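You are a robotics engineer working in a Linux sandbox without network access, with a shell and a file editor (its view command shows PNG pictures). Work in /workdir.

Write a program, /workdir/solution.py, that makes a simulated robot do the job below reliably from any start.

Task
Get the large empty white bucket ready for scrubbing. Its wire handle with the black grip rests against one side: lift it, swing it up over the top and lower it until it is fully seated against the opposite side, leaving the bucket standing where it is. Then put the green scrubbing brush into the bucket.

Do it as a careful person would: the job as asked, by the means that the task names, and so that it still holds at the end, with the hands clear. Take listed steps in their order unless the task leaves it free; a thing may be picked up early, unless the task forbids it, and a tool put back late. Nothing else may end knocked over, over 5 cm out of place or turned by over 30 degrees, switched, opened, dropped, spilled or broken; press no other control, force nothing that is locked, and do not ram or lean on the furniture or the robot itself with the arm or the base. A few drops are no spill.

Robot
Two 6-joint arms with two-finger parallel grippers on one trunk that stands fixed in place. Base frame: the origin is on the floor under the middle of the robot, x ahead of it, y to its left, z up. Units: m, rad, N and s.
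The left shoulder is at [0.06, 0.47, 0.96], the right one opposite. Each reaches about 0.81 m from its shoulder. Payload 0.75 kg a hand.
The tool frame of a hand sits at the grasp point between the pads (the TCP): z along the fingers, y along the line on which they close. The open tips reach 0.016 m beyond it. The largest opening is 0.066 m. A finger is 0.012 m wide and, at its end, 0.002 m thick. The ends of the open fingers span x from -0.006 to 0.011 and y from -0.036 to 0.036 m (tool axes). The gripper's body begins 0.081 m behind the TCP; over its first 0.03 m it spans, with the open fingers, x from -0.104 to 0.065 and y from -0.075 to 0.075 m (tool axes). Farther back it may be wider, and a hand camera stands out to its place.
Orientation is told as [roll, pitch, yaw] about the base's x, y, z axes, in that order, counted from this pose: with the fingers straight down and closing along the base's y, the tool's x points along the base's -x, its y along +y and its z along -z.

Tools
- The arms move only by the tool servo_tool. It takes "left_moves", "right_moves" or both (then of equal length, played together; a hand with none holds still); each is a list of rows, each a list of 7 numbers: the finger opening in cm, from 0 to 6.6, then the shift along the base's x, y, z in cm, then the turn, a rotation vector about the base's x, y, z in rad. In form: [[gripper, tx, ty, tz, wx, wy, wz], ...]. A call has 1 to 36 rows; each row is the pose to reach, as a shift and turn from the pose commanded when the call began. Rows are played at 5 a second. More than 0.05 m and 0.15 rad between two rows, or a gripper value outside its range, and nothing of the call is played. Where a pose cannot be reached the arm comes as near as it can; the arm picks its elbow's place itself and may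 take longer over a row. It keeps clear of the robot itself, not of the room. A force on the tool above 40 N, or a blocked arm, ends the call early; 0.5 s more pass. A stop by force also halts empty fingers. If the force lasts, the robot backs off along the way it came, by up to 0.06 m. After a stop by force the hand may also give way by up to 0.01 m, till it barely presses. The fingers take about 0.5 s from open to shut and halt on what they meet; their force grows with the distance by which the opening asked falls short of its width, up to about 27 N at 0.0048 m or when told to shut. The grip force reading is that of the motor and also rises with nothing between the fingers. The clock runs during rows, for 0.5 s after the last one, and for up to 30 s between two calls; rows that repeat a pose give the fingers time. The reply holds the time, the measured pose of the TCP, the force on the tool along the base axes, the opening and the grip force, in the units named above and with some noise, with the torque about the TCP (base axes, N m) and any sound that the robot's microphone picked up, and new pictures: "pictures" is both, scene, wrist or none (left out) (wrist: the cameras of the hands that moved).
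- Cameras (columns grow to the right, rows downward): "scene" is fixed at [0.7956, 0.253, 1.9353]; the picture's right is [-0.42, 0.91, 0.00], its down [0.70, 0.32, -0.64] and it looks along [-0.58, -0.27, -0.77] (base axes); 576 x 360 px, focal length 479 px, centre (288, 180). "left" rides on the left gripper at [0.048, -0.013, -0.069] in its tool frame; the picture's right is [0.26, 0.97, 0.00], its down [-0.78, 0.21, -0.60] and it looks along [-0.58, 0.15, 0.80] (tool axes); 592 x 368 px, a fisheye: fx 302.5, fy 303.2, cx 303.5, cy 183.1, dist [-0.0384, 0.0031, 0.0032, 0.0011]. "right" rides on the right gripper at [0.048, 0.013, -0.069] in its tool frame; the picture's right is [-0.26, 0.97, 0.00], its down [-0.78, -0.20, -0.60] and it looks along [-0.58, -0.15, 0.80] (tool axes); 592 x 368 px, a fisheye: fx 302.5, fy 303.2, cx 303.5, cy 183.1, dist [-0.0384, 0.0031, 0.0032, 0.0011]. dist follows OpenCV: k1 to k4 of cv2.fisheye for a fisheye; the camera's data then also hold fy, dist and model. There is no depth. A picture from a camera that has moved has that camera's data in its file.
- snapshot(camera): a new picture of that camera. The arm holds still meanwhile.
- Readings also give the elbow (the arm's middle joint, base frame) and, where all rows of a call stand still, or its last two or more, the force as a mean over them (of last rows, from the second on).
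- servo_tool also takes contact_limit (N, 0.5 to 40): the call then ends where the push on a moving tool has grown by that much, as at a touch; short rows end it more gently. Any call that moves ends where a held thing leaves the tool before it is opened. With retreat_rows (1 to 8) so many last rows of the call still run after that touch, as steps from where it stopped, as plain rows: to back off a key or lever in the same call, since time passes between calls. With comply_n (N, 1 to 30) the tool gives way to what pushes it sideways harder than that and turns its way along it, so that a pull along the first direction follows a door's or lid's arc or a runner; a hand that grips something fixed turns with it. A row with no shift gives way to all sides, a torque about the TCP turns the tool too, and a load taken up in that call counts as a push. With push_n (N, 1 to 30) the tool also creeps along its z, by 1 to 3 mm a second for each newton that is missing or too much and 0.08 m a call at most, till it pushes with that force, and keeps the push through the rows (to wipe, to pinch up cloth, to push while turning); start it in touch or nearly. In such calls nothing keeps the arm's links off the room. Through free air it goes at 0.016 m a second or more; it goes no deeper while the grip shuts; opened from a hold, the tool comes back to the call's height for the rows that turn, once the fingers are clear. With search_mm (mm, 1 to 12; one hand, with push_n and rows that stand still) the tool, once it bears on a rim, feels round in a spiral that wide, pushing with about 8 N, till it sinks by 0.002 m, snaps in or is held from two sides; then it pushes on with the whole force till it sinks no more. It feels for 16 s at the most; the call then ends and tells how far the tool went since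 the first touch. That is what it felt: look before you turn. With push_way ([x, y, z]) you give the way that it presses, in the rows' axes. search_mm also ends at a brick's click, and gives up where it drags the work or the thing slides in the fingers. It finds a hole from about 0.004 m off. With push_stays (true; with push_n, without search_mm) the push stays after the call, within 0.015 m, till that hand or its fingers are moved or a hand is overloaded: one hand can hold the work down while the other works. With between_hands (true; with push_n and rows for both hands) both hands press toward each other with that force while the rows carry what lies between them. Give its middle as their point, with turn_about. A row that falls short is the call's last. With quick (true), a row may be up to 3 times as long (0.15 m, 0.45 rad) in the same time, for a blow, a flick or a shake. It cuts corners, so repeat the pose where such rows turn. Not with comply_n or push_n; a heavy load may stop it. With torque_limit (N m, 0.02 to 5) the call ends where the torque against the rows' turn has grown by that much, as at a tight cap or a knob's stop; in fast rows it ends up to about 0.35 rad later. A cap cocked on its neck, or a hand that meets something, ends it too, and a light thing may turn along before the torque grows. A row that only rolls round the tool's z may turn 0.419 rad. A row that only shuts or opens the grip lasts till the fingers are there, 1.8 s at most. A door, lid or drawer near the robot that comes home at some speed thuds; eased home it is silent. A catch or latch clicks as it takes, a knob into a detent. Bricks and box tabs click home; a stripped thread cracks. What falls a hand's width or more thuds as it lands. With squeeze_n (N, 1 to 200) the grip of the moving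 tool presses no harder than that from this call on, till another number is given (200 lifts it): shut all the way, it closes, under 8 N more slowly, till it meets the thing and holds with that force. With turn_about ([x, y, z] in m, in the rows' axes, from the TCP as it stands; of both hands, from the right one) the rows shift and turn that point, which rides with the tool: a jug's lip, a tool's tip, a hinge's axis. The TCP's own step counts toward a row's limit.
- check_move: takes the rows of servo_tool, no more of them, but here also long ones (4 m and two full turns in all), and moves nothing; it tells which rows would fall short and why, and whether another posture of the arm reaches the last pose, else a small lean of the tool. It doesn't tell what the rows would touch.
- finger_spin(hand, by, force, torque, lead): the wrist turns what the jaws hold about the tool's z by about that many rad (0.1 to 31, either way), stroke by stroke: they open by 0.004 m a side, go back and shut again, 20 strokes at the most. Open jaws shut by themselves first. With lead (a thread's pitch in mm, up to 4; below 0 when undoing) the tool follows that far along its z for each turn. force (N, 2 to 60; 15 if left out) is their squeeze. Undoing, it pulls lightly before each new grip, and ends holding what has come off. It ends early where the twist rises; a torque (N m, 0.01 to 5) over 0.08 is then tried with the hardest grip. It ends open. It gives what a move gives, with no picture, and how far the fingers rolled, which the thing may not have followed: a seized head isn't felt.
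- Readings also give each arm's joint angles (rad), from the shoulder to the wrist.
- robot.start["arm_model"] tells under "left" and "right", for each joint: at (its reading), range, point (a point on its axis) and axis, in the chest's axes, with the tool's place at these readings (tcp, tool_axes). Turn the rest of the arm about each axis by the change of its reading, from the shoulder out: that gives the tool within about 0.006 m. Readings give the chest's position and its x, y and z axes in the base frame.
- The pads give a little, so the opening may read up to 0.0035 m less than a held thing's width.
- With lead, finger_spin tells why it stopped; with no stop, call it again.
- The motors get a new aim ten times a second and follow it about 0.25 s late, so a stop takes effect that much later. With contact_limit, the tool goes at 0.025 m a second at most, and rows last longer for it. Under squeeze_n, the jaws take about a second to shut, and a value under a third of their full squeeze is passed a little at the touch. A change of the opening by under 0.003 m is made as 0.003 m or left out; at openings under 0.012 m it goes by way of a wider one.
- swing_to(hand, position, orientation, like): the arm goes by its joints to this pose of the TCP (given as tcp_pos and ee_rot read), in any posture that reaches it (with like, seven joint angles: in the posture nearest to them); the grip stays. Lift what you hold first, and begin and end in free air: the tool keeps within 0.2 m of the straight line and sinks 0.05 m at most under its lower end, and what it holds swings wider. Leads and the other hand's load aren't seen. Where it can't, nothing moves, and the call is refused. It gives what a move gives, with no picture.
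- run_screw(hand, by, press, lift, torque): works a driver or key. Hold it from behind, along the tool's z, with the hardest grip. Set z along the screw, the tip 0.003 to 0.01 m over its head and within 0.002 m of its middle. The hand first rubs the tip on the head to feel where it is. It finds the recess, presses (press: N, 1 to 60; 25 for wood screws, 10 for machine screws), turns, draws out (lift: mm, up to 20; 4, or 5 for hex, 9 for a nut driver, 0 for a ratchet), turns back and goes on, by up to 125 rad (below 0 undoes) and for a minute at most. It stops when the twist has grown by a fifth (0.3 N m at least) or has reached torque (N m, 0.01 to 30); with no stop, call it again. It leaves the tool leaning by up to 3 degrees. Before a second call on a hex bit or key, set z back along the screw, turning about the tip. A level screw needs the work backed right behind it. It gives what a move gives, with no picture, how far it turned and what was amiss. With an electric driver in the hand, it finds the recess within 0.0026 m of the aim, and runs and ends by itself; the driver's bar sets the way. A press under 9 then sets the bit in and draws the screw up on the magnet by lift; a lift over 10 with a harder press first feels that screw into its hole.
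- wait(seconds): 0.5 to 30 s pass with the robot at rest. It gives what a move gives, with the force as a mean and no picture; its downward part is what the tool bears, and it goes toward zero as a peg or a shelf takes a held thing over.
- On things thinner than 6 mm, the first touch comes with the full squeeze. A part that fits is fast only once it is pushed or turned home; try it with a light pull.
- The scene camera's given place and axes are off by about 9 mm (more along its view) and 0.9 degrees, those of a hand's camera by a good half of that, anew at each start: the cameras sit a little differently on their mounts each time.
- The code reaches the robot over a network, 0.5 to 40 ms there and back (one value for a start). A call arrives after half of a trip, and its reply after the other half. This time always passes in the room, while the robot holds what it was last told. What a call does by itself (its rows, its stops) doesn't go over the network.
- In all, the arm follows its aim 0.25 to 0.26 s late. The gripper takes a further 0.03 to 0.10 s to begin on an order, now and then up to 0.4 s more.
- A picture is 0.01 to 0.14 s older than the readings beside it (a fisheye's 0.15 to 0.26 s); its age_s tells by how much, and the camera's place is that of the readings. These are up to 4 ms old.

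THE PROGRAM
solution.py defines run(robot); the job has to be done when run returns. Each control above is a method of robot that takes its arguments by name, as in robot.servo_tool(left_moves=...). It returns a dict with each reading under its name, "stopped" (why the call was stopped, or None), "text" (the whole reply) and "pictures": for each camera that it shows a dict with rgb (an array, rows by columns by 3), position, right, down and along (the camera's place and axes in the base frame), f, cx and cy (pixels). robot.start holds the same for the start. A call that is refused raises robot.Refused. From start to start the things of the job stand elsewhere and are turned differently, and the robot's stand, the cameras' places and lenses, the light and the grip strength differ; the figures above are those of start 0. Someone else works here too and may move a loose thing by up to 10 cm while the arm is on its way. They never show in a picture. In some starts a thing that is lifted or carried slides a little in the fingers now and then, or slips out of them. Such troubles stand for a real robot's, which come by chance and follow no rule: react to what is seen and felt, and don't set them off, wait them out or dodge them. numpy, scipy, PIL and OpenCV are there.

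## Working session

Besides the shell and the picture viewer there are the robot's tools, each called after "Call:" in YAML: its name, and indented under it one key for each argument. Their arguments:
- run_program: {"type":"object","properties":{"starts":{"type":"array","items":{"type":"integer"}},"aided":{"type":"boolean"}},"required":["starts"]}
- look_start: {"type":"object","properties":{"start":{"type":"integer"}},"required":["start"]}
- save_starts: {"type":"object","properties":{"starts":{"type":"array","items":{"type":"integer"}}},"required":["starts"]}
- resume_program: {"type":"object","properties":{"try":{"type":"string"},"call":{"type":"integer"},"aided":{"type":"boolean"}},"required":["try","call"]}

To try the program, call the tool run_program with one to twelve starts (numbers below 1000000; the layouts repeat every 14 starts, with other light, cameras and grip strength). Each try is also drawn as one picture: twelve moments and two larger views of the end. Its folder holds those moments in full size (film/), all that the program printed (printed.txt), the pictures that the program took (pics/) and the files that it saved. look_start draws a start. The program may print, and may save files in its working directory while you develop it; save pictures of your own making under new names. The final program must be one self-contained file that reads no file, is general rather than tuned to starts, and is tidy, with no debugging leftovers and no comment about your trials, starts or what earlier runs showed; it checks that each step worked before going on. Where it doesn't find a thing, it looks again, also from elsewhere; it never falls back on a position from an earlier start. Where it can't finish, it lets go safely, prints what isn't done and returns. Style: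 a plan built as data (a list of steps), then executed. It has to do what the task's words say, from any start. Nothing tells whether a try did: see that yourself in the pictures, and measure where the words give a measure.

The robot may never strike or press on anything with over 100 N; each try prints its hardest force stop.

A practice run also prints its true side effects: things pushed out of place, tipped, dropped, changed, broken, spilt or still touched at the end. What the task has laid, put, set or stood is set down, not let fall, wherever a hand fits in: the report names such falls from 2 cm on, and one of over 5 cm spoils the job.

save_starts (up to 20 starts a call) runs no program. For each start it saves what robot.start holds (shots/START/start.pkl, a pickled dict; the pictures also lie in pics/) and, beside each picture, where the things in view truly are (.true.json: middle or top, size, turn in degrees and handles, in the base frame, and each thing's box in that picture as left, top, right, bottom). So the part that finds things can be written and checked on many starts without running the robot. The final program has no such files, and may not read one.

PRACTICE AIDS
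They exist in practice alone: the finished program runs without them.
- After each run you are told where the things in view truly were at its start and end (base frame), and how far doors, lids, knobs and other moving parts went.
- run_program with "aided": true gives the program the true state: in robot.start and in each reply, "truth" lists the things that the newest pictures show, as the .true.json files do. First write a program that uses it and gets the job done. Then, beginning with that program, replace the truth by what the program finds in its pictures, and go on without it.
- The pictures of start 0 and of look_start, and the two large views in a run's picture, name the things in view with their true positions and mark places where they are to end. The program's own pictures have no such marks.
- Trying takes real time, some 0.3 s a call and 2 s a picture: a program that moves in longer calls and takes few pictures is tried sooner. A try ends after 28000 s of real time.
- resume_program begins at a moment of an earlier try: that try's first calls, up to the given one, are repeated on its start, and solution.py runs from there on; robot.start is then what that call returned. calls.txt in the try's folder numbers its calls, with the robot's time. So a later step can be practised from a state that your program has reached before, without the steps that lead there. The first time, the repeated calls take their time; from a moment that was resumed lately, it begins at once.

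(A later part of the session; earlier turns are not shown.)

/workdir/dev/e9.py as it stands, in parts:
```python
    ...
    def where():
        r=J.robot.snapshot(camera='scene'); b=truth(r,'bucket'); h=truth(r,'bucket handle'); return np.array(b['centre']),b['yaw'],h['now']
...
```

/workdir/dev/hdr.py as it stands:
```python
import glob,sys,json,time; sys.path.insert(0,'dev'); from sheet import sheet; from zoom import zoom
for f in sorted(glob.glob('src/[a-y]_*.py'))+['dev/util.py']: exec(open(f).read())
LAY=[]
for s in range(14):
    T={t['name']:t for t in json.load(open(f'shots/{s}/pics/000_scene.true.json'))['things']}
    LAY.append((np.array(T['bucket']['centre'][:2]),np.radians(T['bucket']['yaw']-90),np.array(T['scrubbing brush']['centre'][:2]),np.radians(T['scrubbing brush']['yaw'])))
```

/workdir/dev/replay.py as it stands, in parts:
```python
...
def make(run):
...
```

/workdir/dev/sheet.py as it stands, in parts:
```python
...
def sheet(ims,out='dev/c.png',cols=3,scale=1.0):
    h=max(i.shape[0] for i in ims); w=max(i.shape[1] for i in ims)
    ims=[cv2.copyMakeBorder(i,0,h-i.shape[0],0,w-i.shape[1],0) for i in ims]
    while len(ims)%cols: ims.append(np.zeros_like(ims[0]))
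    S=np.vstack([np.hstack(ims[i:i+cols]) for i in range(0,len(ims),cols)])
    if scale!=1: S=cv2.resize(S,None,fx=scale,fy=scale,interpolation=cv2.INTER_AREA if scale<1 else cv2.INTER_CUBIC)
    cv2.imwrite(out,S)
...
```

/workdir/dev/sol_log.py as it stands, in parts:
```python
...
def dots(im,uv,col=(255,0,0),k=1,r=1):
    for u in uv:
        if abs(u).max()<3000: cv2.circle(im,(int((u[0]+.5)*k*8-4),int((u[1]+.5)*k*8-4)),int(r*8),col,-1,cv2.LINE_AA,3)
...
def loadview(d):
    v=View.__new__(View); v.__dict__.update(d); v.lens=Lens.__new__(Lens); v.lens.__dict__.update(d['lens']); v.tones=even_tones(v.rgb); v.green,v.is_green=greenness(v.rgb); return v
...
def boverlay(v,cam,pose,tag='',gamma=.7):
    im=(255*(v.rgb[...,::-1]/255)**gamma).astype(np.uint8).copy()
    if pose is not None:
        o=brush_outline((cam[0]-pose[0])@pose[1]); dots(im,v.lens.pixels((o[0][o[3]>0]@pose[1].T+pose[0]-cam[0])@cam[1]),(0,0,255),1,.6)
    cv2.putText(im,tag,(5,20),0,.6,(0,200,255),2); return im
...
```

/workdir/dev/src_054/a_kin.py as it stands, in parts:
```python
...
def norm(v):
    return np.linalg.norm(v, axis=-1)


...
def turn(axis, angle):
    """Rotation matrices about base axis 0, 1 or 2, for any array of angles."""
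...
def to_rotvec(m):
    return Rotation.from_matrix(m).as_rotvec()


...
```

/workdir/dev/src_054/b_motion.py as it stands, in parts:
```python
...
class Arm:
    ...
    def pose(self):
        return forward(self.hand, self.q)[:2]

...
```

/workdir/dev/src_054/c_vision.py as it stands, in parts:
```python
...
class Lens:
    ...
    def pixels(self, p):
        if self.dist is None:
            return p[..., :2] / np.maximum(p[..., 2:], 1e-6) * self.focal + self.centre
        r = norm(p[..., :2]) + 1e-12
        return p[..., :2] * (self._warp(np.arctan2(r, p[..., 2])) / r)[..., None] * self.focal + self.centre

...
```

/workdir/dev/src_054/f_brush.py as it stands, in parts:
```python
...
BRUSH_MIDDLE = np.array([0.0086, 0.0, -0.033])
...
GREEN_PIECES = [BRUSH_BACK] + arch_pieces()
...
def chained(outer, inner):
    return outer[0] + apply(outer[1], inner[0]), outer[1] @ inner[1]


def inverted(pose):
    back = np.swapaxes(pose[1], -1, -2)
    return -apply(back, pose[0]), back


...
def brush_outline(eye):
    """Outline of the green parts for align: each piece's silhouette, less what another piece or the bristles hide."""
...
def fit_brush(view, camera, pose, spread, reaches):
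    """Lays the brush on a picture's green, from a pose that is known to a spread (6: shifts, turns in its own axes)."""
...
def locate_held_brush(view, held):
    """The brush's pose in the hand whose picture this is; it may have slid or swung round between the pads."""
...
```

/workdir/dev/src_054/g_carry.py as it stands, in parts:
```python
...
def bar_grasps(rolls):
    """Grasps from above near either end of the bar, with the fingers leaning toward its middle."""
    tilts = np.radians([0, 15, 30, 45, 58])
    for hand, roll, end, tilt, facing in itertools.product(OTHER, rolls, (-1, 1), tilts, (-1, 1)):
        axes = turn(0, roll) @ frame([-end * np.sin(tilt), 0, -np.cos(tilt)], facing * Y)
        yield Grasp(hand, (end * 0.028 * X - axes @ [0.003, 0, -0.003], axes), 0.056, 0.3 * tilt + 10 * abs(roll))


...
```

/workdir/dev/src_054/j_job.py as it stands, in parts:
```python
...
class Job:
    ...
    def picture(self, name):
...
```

```bash
cd /workdir && cat > dev/held_new.py <<'EOF'
def green_overlap(view, pose):
    """Area common to a hand's picture's green and a brush at this pose in that hand, as a share of the area of both."""
    green, seen = view.is_green[::4, ::4], view.blind[::4, ::4] < 0.5
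    drawn, (position, axes) = np.zeros(green.shape, np.uint8), chained(inverted(view.mount), pose)
    for piece in GREEN_PIECES:
        corners = cv2.convexHull((view.lens.pixels(piece @ axes.T + position) * 2).astype(np.int32))
        cv2.fillConvexPoly(drawn, corners, 1, shift=3)
    return (seen & (drawn > 0) & green).sum() / max((seen & ((drawn > 0) | green)).sum(), 1)

W_IOU,W_SW,W_SL=60,3,200
def locate_held_new(view, held, dbg=False):
    def merit(pose):
        position, axes = chained(pose, inverted(held))
        return W_IOU * green_overlap(view, pose) - W_SW * norm(to_rotvec(axes)) - W_SL * norm(position)
    slides = np.arange(-3, 4) * 0.008
    guesses = [[chained(((x, 0, z), turn(1, swung)), held) for x in slides for z in slides] for swung in np.arange(-9, 10) * 0.2]
    guesses = sorted((max(row, key=merit) for row in guesses), key=merit)[-6:]
    guesses += [chained((0 * X, turn(0, roll)), held) for roll in (0, -0.3, 0.3)]
    found = [fit_brush(view, view.mount, pose, [0.005] * 3 + [0.12] * 3, (40, 20, 10, 5, 3)) for pose in guesses]
    for s in found:
        s.edge=s.support; s.support += merit(s.pose); s.iou=green_overlap(view,s.pose)
    if dbg:
        for s in sorted(found,key=lambda s:-s.support)[:4]:
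            d=chained(s.pose,inverted(held)); print('      s %.1f e %.1f q %.2f iou %.2f'%(s.support,s.edge,s.quality,s.iou),(inverted(s.pose)[0]*1000).round(),np.degrees(to_rotvec(d[1])).round())
    return max(found,key=lambda s:s.support)
EOF
cat > dev/r7010c.py <<'EOF'
exec(open('dev/replay.py').read().split("_best=best")[0]); exec(open('dev/held_new.py').read())
J,show=make('054_start7010')
g=[g for g in bar_grasps([0]) if g.hand=='left' and g.pose[0][0]<0 and abs(g.pose[1][2,2])>.99 and g.pose[1][0,0]>0][0]
held=inverted(g.pose); ims=[]
for n in ('100','104','106','110','113','119'):
    show(n+'_left'); J.arms['left'].reading['left_finger_gap']=.0223; v=J.picture('left')
    t0=time.time(); S=locate_held_new(v,held,True); W=chained(J.arms['left'].pose,S.pose); print(n,'%.1fs'%(time.time()-t0),W[0]+W[1]@BRUSH_MIDDLE,'tilt %.0f'%np.degrees(np.arccos(W[1][2,2])))
    held=S.pose; ims.append(boverlay(v,v.mount,S.pose,n))
sheet(ims,cols=3,scale=.85)
EOF
python3 dev/r7010c.py
```

```text
      s 67.0 e 11.0 q 0.69 iou 0.94 [-31.   0.  -3.] [-1. -1.  1.]
      s 67.0 e 11.0 q 0.69 iou 0.94 [-31.   0.  -3.] [-1. -1.  1.]
      s 65.2 e 9.2 q 0.68 iou 0.94 [-30.   1.  -1.] [ 1. -1.  1.]
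      s 63.2 e 8.8 q 0.69 iou 0.92 [-30.  -1.  -5.] [-2. -0.  1.]
100 0.7s [0.344 0.272 0.953] tilt 0
      s 64.2 e 20.7 q 0.60 iou 0.88 [-57.   0. -15.] [  0. -71.   2.]
      s 60.9 e 17.5 q 0.60 iou 0.88 [-57.  -0. -15.] [  0. -71.   2.]
      s 40.9 e -2.6 q 0.27 iou 0.82 [-46.   1.  -8.] [ -3. -49.  -1.]
      s 38.8 e -5.1 q 0.26 iou 0.81 [-42.  -1.  -6.] [ -5. -44.  -3.]
104 0.7s [0.388 0.008 1.237] tilt 119
      s 73.4 e 20.7 q 0.60 iou 0.88 [-57.  -0. -16.] [-0. -0. -0.]
      s 73.4 e 20.7 q 0.60 iou 0.88 [-57.  -0. -16.] [-0. -0. -0.]
      s 70.9 e 18.2 q 0.59 iou 0.88 [-57.  -0. -16.] [-0. -0. -0.]
      s 70.1 e 17.3 q 0.59 iou 0.88 [-57.  -0. -16.] [-0. -0. -0.]
106 0.8s [0.388 0.008 1.237] tilt 120
      s 78.4 e 24.3 q 0.66 iou 0.90 [-57.   0. -15.] [-0.  0. -1.]
      s 78.4 e 24.3 q 0.66 iou 0.90 [-57.   0. -15.] [-0.  0. -1.]
      s 76.0 e 22.0 q 0.66 iou 0.90 [-57.   0. -15.] [-0.  0. -1.]
      s 72.8 e 18.8 q 0.65 iou 0.90 [-57.   0. -15.] [-0.  0. -1.]
110 0.8s [ 0.409 -0.016  1.128] tilt 107
      s 76.7 e 22.8 q 0.63 iou 0.90 [-57.   0. -15.] [ 0. -0. -0.]
      s 76.7 e 22.8 q 0.63 iou 0.90 [-57.   0. -15.] [ 0. -0. -0.]
      s 72.4 e 18.5 q 0.63 iou 0.90 [-57.   0. -15.] [ 0. -0. -0.]
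      s 71.3 e 17.4 q 0.63 iou 0.90 [-57.   0. -15.] [ 0. -0. -0.]
113 0.8s [ 0.409 -0.016  1.128] tilt 107
      s 57.7 e 4.4 q 0.53 iou 0.93 [-52.  -1. -18.] [ -1. -28.   1.]
      s 56.0 e 4.0 q 0.49 iou 0.90 [-56.  -1. -16.] [  2. -35.   4.]
      s 55.7 e 4.1 q 0.52 iou 0.94 [-49.   1. -23.] [ -2. -44.   1.]
      s 55.4 e 3.7 q 0.48 iou 0.95 [-47.   1. -23.] [ -1. -58.   1.]
119 0.7s [ 0.434 -0.049  0.933] tilt 123
```

View /workdir/dev/c.png

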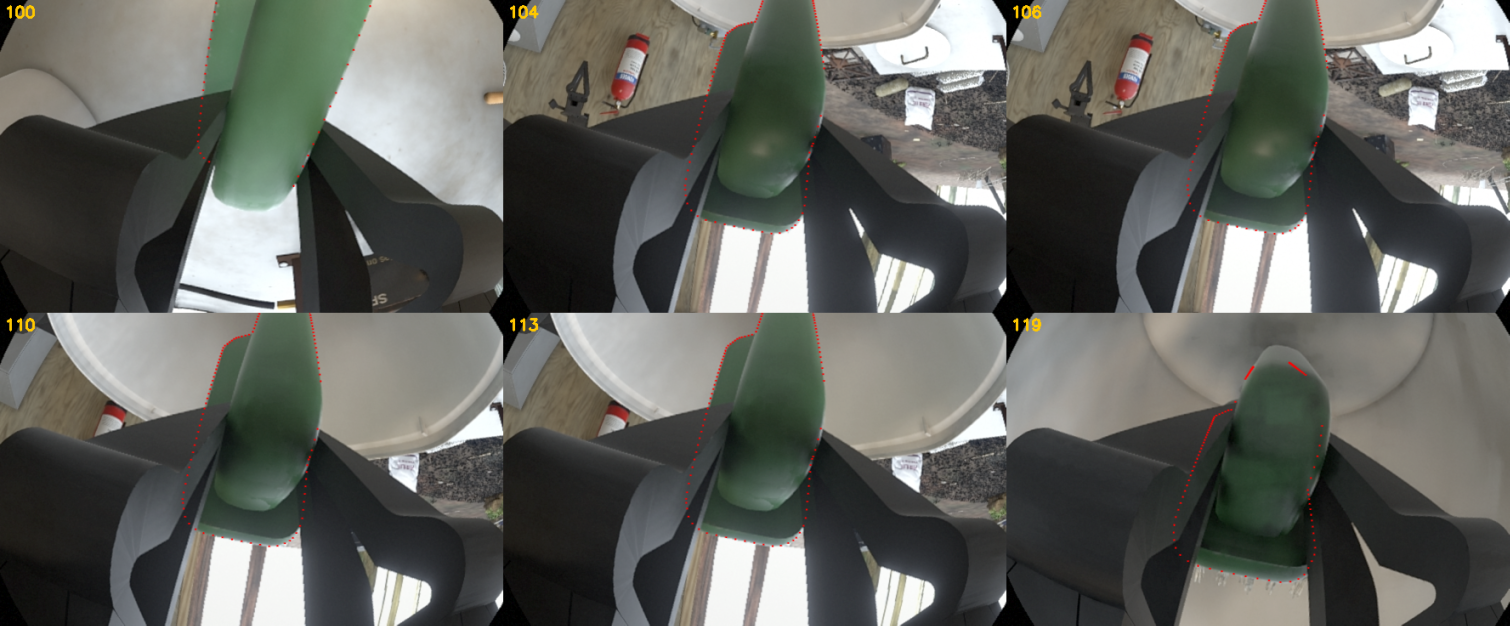

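```bash
cd /workdir && nproc && sed -i 's/np.arange(-3, 4) \* 0.008/np.arange(-4, 5) * 0.008/' dev/held_new.py && cat > dev/heldtest.py <<'EOF'
import os; os.environ['OMP_NUM_THREADS']='1'; os.environ['OPENBLAS_NUM_THREADS']='1'
exec(open('dev/hdr.py').read()); exec(open('dev/held_new.py').read()); cv2.setNumThreads(0)
import pickle; from multiprocessing import Pool
D=pickle.load(open('dev/heldset.pkl','rb'))
def diff(a,b):
    return norm(a[0]+a[1]@BRUSH_MIDDLE-b[0]-b[1]@BRUSH_MIDDLE)*1000,np.degrees(norm(to_rotvec(a[1]@b[1].T)))
def err(d,pose):
    t=d['truth']
    if not t: return np.nan,np.nan
    W=chained(d['tool'],pose); return norm(W[0]+W[1]@BRUSH_MIDDLE-t['centre'])*1000,abs(np.degrees(np.arccos(W[1][2,2]))-t['tilt'])
def one(k):
    d=D[k]; v=loadview(d['view']); rng=np.random.default_rng(k)
    o=locate_held_brush(v,d['held']); op=o.pose if o.quality>.33 else d['held']; n=locate_held_new(v,d['held'])
    a=rng.uniform(0,6.3); r=rng.uniform(0,.03); wrong=inverted(chained(((r*np.cos(a),0,r*np.sin(a)),turn(1,rng.uniform(-1.4,1.4))),(0*X,np.eye(3))))
    p=locate_held_new(v,chained(wrong,n.pose))
    return [k,o.quality,*err(d,op),n.quality,n.iou,*err(d,n.pose),*diff(op,n.pose),p.quality,p.iou,*diff(p.pose,n.pose)],n.pose,p.pose
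if __name__=='__main__':
    with Pool(os.cpu_count()) as P: O=P.map(one,range(len(D)))
    R=np.array([o[0] for o in O]); pickle.dump(O,open('dev/heldtest.pkl','wb'))
    for j,n in enumerate('k oq oe ot nq niou ne nt dp da pq piou pp pa'.split()): print(n,np.nanpercentile(R[:,j],[0,2,10,50,90,98,100]).round(2))
    print('differs from old'); 
    for r in R[(R[:,8]>8)|(R[:,9]>10)][:25]: print(D[int(r[0])]['run'],D[int(r[0])]['i'],r[:10].round(2))
    bad=(R[:,12]>12)|(R[:,13]>15); print('perturbed wrong',bad.sum(),len(R))
    for r in R[bad][:15]: print(D[int(r[0])]['run'],r[[0,4,5,10,11,12,13]].round(2))
EOF
time python3 dev/heldtest.py
```

```text
2
k [  0.    7.2  36.  180.  324.  352.8 360. ]
oq [0.16 0.35 0.51 0.61 0.69 0.72 0.77]
oe [ 1.41  2.29  4.18  8.41 16.67 28.51 34.43]
ot [ 0.    0.07  0.18  0.73  1.94  5.95 91.25]
nq [0.19 0.4  0.52 0.61 0.69 0.72 0.77]
niou [0.44 0.59 0.83 0.93 0.97 0.98 0.98]
ne [ 1.41  2.22  3.61  8.71 17.38 31.99 49.94]
nt [ 0.    0.04  0.18  0.7   2.11  9.47 38.74]
dp [ 0.    0.01  0.02  0.08  2.5  20.68 33.93]
da [ 0.01  0.01  0.02  0.09  2.7  46.54 70.84]
pq [0.29 0.4  0.51 0.61 0.69 0.72 0.76]
piou [0.43 0.62 0.84 0.93 0.97 0.98 0.99]
pp [ 0.01  0.01  0.03  0.17  5.84 22.16 62.94]
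pa [ 0.01  0.02  0.03  0.19  2.74 10.94 50.41]
differs from old
030_start111 29 [19.    0.56   nan   nan  0.65  0.91   nan   nan  8.72  8.37]
030_start122 29 [58.    0.58   nan   nan  0.55  0.93   nan   nan  4.15 10.4 ]
033_start121 31 [81.    0.49   nan   nan  0.41  0.78   nan   nan 15.68 12.05]
033_start135 26 [109.     0.37    nan    nan   0.38   0.74    nan    nan  14.95   0.93]
043_start202 31 [131.     0.33    nan    nan   0.53   0.92    nan    nan  16.42  63.99]
043_start205 31 [141.     0.33    nan    nan   0.31   0.89    nan    nan  15.41  26.6 ]
043_start205 37 [143.     0.64    nan    nan   0.65   0.91    nan    nan   1.66  10.69]
043_start207 33 [151.     0.23    nan    nan   0.54   0.97    nan    nan  12.36  68.59]
043_start207 42 [154.     0.42    nan    nan   0.61   0.96    nan    nan  29.29  39.48]
043_start207 43 [155.     0.46    nan    nan   0.55   0.89    nan    nan  13.96  10.88]
043_start207 46 [156.     0.35    nan    nan   0.43   0.9     nan    nan  22.51  35.27]
043_start207 49 [157.     0.37    nan    nan   0.5    0.95    nan    nan  24.42  48.31]
043_start207 50 [158.     0.31    nan    nan   0.37   0.89    nan    nan  30.44  52.45]
043_start210 31 [161.     0.16    nan    nan   0.55   0.98    nan    nan  12.37  66.83]
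043_start211 33 [171.     0.27    nan    nan   0.54   0.92    nan    nan  11.1   70.84]
048_start201 27 [203.     0.28  34.43  91.25   0.19   0.51  24.6   38.74  17.99  68.09]
048_start201 28 [204.     0.35  29.23  19.8    0.2    0.57  49.94  28.47  33.93  52.45]
048_start205 27 [214.     0.7    6.66   1.75   0.65   0.95   8.85   8.22   5.67  11.27]
048_start205 38 [217.     0.42  12.43   0.84   0.4    0.58  30.66   0.2   21.35   9.04]
048_start5007 26 [241.     0.48   6.95   0.74   0.44   0.77  31.57   2.11  24.71   2.2 ]
048_start5014 25 [248.     0.48   4.26   0.17   0.49   0.95   2.06  12.55   2.92  13.31]
051_start3017 27 [293.     0.52   8.34   1.05   0.47   0.92  11.94   5.18  15.38  14.87]
052_start3019 10 [308.     0.59  17.52   0.68   0.64   0.94  18.37   0.5   15.46   2.7 ]
052_start3019 13 [309.     0.58   8.     0.88   0.59   0.94  12.46   0.29  11.93   7.67]
053_start205 26 [319.     0.37  13.88   0.67   0.34   0.65  38.31   2.57  26.8    8.41]
perturbed wrong 17 361
030_start104 [ 8.    0.55  0.88  0.55  0.91 22.42  2.83]
030_start118 [41.    0.62  0.84  0.58  0.79 18.11  1.45]
030_start119 [45.    0.48  0.75  0.38  0.76  7.81 33.77]
033_start137 [118.     0.65   0.77   0.54   0.75  22.91  11.34]
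043_start202 [131.     0.53   0.92   0.58   0.96  16.32   8.66]
043_start205 [141.     0.31   0.89   0.57   0.92  27.33  33.42]
043_start207 [158.     0.37   0.89   0.48   0.78  17.23   2.27]
043_start211 [174.     0.65   0.92   0.42   0.91  22.81   3.35]
043_start3014 [186.     0.55   0.8    0.4    0.85  30.84  12.3 ]
048_start201 [203.     0.19   0.51   0.33   0.56  17.23  16.71]
048_start201 [204.     0.2    0.57   0.29   0.43  29.8   31.58]
048_start205 [216.     0.49   0.87   0.46   0.92  20.68  11.09]
048_start205 [217.     0.4    0.58   0.37   0.61  13.15   4.06]
048_start3014 [223.     0.44   0.59   0.37   0.67  21.1   10.35]
048_start3017 [229.     0.57   0.79   0.4    0.84  26.08   3.26]
real	5m50.991s
user	11m15.805s
sys	0m1.208s
```

```bash
cd /workdir && cat > dev/heldshow.py <<'EOF'
exec(open('dev/hdr.py').read()); exec(open('dev/held_new.py').read())
import pickle
D=pickle.load(open('dev/heldset.pkl','rb')); O=pickle.load(open('dev/heldtest.pkl','rb')); ims=[]
for k in map(int,sys.argv[1:]):
    d=D[k]; v=loadview(d['view']); im=boverlay(v,v.mount,O[k][1],'%d %s'%(k,d['step'][:12]))
    o=locate_held_brush(v,d['held']).pose; ol=brush_outline((v.mount[0]-o[0])@o[1]); dots(im,v.lens.pixels((ol[0][ol[3]>0]@o[1].T+o[0]-v.mount[0])@v.mount[1]),(255,120,0),1,.8)
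    cs,_=cv2.findContours((v.is_green&(v.blind<.5)).astype(np.uint8),cv2.RETR_LIST,cv2.CHAIN_APPROX_NONE); cv2.drawContours(im,cs,-1,(0,255,255),1); ims.append(im)
sheet(ims,cols=3,scale=.85)
EOF
python3 dev/heldshow.py 81 109 131 141 151 203 204 214 217 241 248 319
```

```text
(no output)
```

View /workdir/dev/c.png

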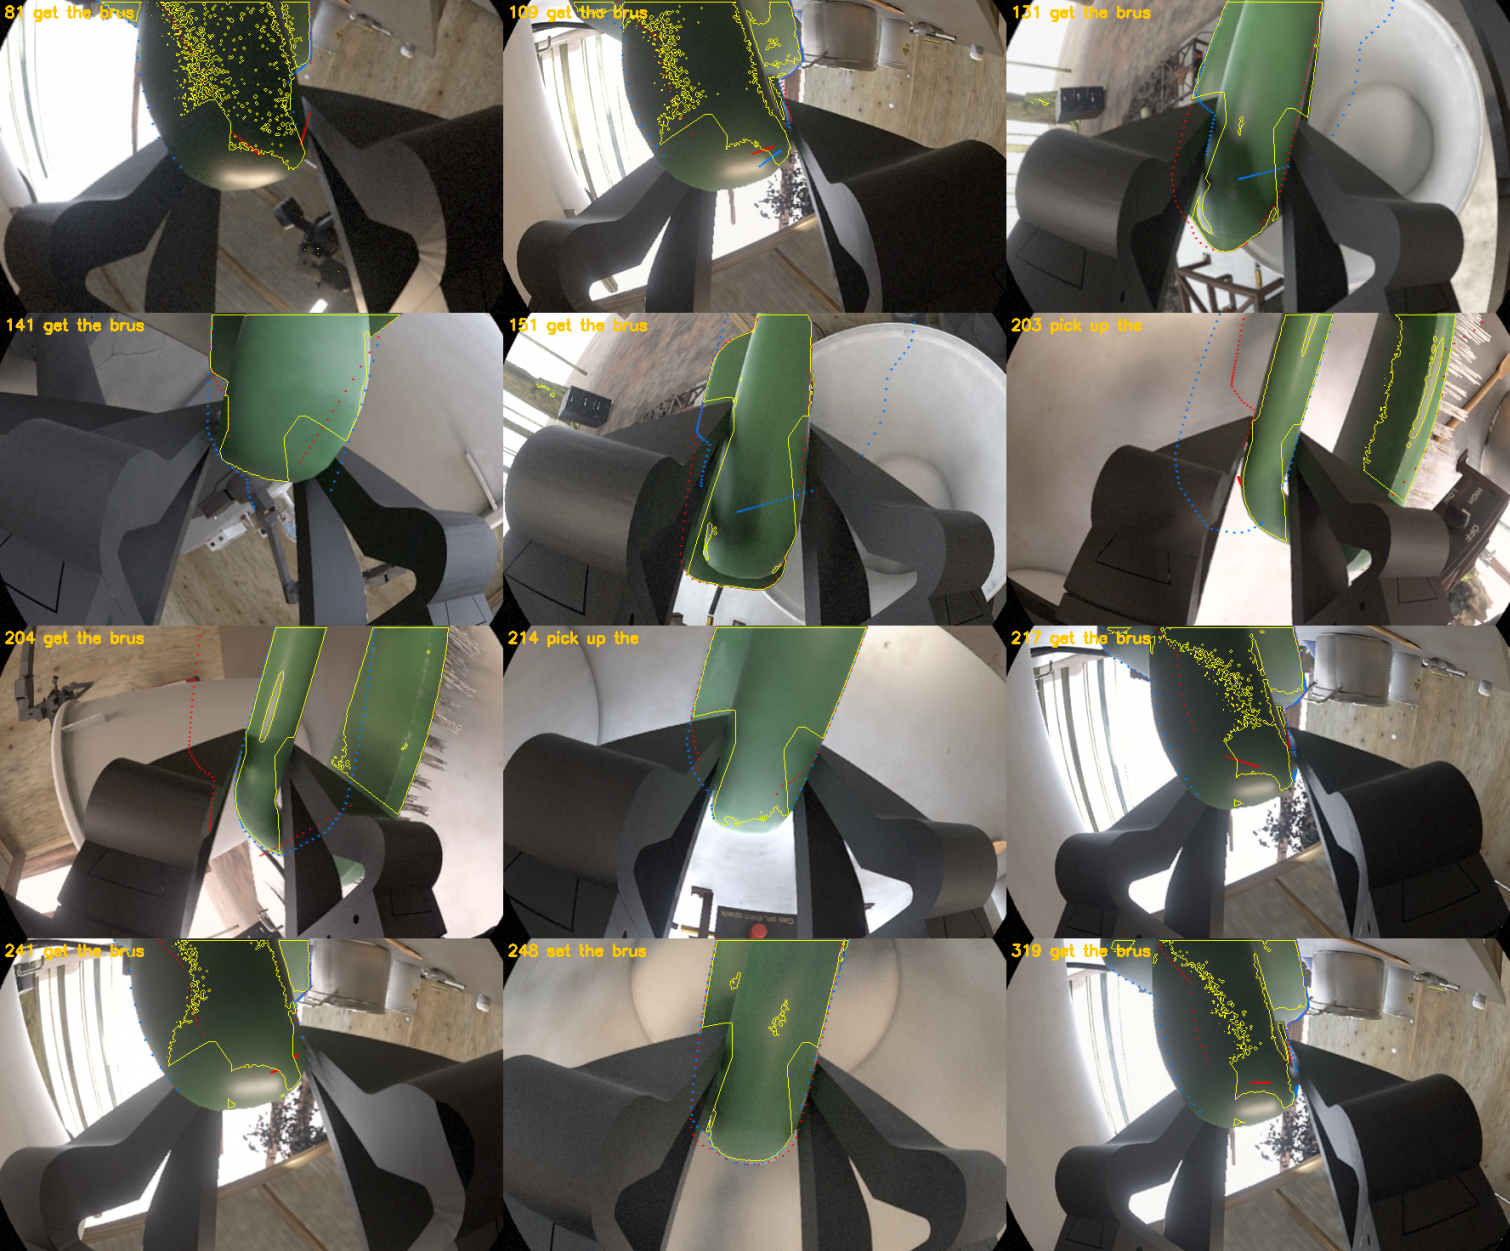

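```bash
cd /workdir && cat > dev/t2.py <<'EOF'
exec(open('dev/hdr.py').read()); exec(open('dev/held_new.py').read())
import pickle
D=pickle.load(open('dev/heldset.pkl','rb'))
for k in (81,109,217,241,319,223,45):
    d=D[k]; v=loadview(d['view']); o=locate_held_brush(v,d['held']).pose
    drawn,(position, axes) = np.zeros(v.is_green.shape, np.uint8), chained(inverted(v.mount), o)
    for piece in GREEN_PIECES: cv2.fillConvexPoly(drawn, cv2.convexHull(v.lens.pixels(piece @ axes.T + position).astype(np.int32)), 1)
    drawn=cv2.erode(drawn,np.ones((9,9)))>0; m=drawn&~v.is_green&(v.blind<.5); px=v.rgb[m]
    print(k,m.sum(),(drawn&(v.blind<.5)).sum(),np.percentile(px.max(1),[10,50,75,90,97]),np.median(px,0))
EOF
python3 dev/t2.py
```

```text
81 10991 29946 [ 22.  36.  51.  86. 190.] [32. 35. 32.]
109 9995 30609 [ 28.  42.  62.  88. 128.] [40. 42. 38.]
217 15020 28542 [ 23.  35.  58. 104. 128.] [30. 35. 34.]
241 11111 29490 [ 32.  51.  84. 135. 180.] [49. 51. 47.]
319 13888 29023 [ 28.  41.  65. 119. 150.] [36. 41. 40.]
223 11106 28907 [ 15.  33.  55.  84. 115.] [27. 33. 30.]
45 6648 28430 [ 22.  43.  57.  90. 118.] [37. 43. 39.]
```

```bash
cd /workdir && cat > dev/held_new.py <<'EOF'
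def green_overlap(view):
    green = view.is_green[::4, ::4]
    weight = np.where(green, 1, np.clip(view.rgb[::4, ::4].max(2) / 70 - 0.7, 0.05, 1)) * (1 - view.blind[::4, ::4])

    def overlap(pose):
        drawn, (position, axes) = np.zeros(green.shape, np.uint8), chained(inverted(view.mount), pose)
        for piece in GREEN_PIECES:
            corners = cv2.convexHull((view.lens.pixels(piece @ axes.T + position) * 2).astype(np.int32))
            cv2.fillConvexPoly(drawn, corners, 1, shift=3)
        return weight[(drawn > 0) & green].sum() / (weight[(drawn > 0) | green].sum() + 1)
    return overlap

W_IOU,W_SW,W_SL=50,4,250
def locate_held_new(view, held, dbg=False):
    overlap=green_overlap(view)
    def merit(pose):
        position, axes = chained(pose, inverted(held))
        return W_IOU * overlap(pose) - W_SW * norm(to_rotvec(axes)) - W_SL * norm(position)
    slides = np.arange(-4, 5) * 0.008
    guesses = [[chained(((x, 0, z), turn(1, swung)), held) for x in slides for z in slides] for swung in np.arange(-9, 10) * 0.2]
    guesses = sorted((max(row, key=merit) for row in guesses), key=merit)[-8:]
    guesses += [chained((0 * X, turn(0, roll)), held) for roll in (0, -0.3, 0.3)]
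    found = [fit_brush(view, view.mount, pose, [0.005] * 3 + [0.12] * 3, (40, 20, 10, 5, 3)) for pose in guesses]
    for s in found:
        s.edge=s.support; s.support += merit(s.pose); s.iou=overlap(s.pose)
    if dbg:
        for s in sorted(found,key=lambda s:-s.support)[:4]:
            d=chained(s.pose,inverted(held)); print('      s %.1f e %.1f q %.2f iou %.2f'%(s.support,s.edge,s.quality,s.iou),(inverted(s.pose)[0]*1000).round(),np.degrees(to_rotvec(d[1])).round())
    return max(found,key=lambda s:s.support)
EOF
python3 dev/r7010c.py | grep -v '^   '; time python3 dev/heldtest.py
```

```text
100 0.7s [0.344 0.272 0.953] tilt 0
104 0.8s [0.388 0.008 1.237] tilt 119
106 0.8s [0.388 0.008 1.237] tilt 120
110 0.8s [ 0.409 -0.016  1.128] tilt 107
113 0.8s [ 0.409 -0.016  1.128] tilt 107
119 0.7s [ 0.434 -0.049  0.933] tilt 123
k [  0.    7.2  36.  180.  324.  352.8 360. ]
oq [0.16 0.35 0.51 0.61 0.69 0.72 0.77]
oe [ 1.41  2.29  4.18  8.41 16.67 28.51 34.43]
ot [ 0.    0.07  0.18  0.73  1.94  5.95 91.25]
nq [0.2  0.4  0.52 0.61 0.69 0.72 0.77]
niou [0.54 0.82 0.87 0.94 0.98 0.99 0.99]
ne [ 1.41  2.3   4.11  8.51 16.69 30.29 49.94]
nt [ 0.    0.05  0.18  0.71  1.97  6.33 30.85]
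dp [ 0.    0.01  0.02  0.07  1.37 16.17 33.93]
da [ 0.01  0.01  0.02  0.09  2.05 38.64 80.43]
pq [0.29 0.37 0.51 0.6  0.68 0.72 0.76]
piou [0.48 0.83 0.88 0.94 0.98 0.99 0.99]
pp [ 0.01  0.01  0.03  0.21  7.49 21.62 30.84]
pa [ 0.01  0.02  0.04  0.22  3.82 15.44 53.87]
differs from old
030_start111 29 [19.    0.56   nan   nan  0.65  0.94   nan   nan  8.72  8.37]
043_start202 31 [131.     0.33    nan    nan   0.5    0.92    nan    nan  16.72  64.02]
043_start205 31 [141.     0.33    nan    nan   0.33   0.89    nan    nan   8.08   9.8 ]
043_start205 37 [143.     0.64    nan    nan   0.65   0.95    nan    nan   1.66  10.69]
043_start207 33 [151.     0.23    nan    nan   0.54   0.97    nan    nan  12.36  68.59]
043_start207 42 [154.     0.42    nan    nan   0.61   0.96    nan    nan  29.29  39.48]
043_start207 43 [155.     0.46    nan    nan   0.55   0.95    nan    nan  13.96  10.88]
043_start207 46 [156.     0.35    nan    nan   0.43   0.95    nan    nan  22.51  35.27]
043_start207 49 [157.     0.37    nan    nan   0.5    0.96    nan    nan  24.42  48.31]
043_start207 50 [158.     0.31    nan    nan   0.37   0.97    nan    nan  30.44  52.45]
043_start210 31 [161.     0.16    nan    nan   0.28   0.82    nan    nan  19.77  34.27]
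043_start211 33 [171.     0.27    nan    nan   0.54   0.93    nan    nan  11.1   70.84]
048_start201 27 [203.     0.28  34.43  91.25   0.26   0.54  37.3   30.85  28.04  80.43]
048_start201 28 [204.     0.35  29.23  19.8    0.2    0.65  49.94  28.47  33.93  52.45]
048_start205 38 [217.     0.42  12.43   0.84   0.37   0.87  18.48   1.77   8.51   5.24]
053_start5011 27 [356.     0.54  22.87   4.87   0.6    0.83  14.03   3.6   11.54   1.42]
perturbed wrong 27 361
030_start104 [ 8.    0.55  0.92  0.52  0.93 20.19  2.64]
030_start118 [41.    0.62  0.94  0.58  0.89 18.11  1.45]
030_start122 [55.    0.72  0.97  0.64  0.92 18.33  1.23]
033_start134 [104.     0.63   0.86   0.42   0.9   14.57  20.87]
033_start135 [109.     0.4    0.82   0.33   0.8   13.2   12.08]
033_start137 [118.     0.65   0.9    0.54   0.89  22.91  11.34]
043_start202 [131.     0.5    0.92   0.57   0.96  16.57   8.76]
043_start205 [141.     0.33   0.89   0.56   0.94  21.26  53.87]
043_start205 [143.     0.65   0.95   0.37   0.93  15.91  18.67]
043_start207 [157.     0.5    0.96   0.51   0.93  17.4    7.23]
043_start207 [158.     0.37   0.97   0.45   0.86  21.71   4.46]
043_start210 [161.     0.28   0.82   0.33   0.78  15.48  32.05]
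043_start210 [165.     0.62   0.97   0.52   0.94  20.24   2.43]
043_start211 [174.     0.65   0.92   0.42   0.91  22.81   3.35]
043_start3014 [186.     0.55   0.85   0.4    0.87  30.84  12.3 ]
real	5m55.477s
user	11m31.062s
sys	0m1.032s
```

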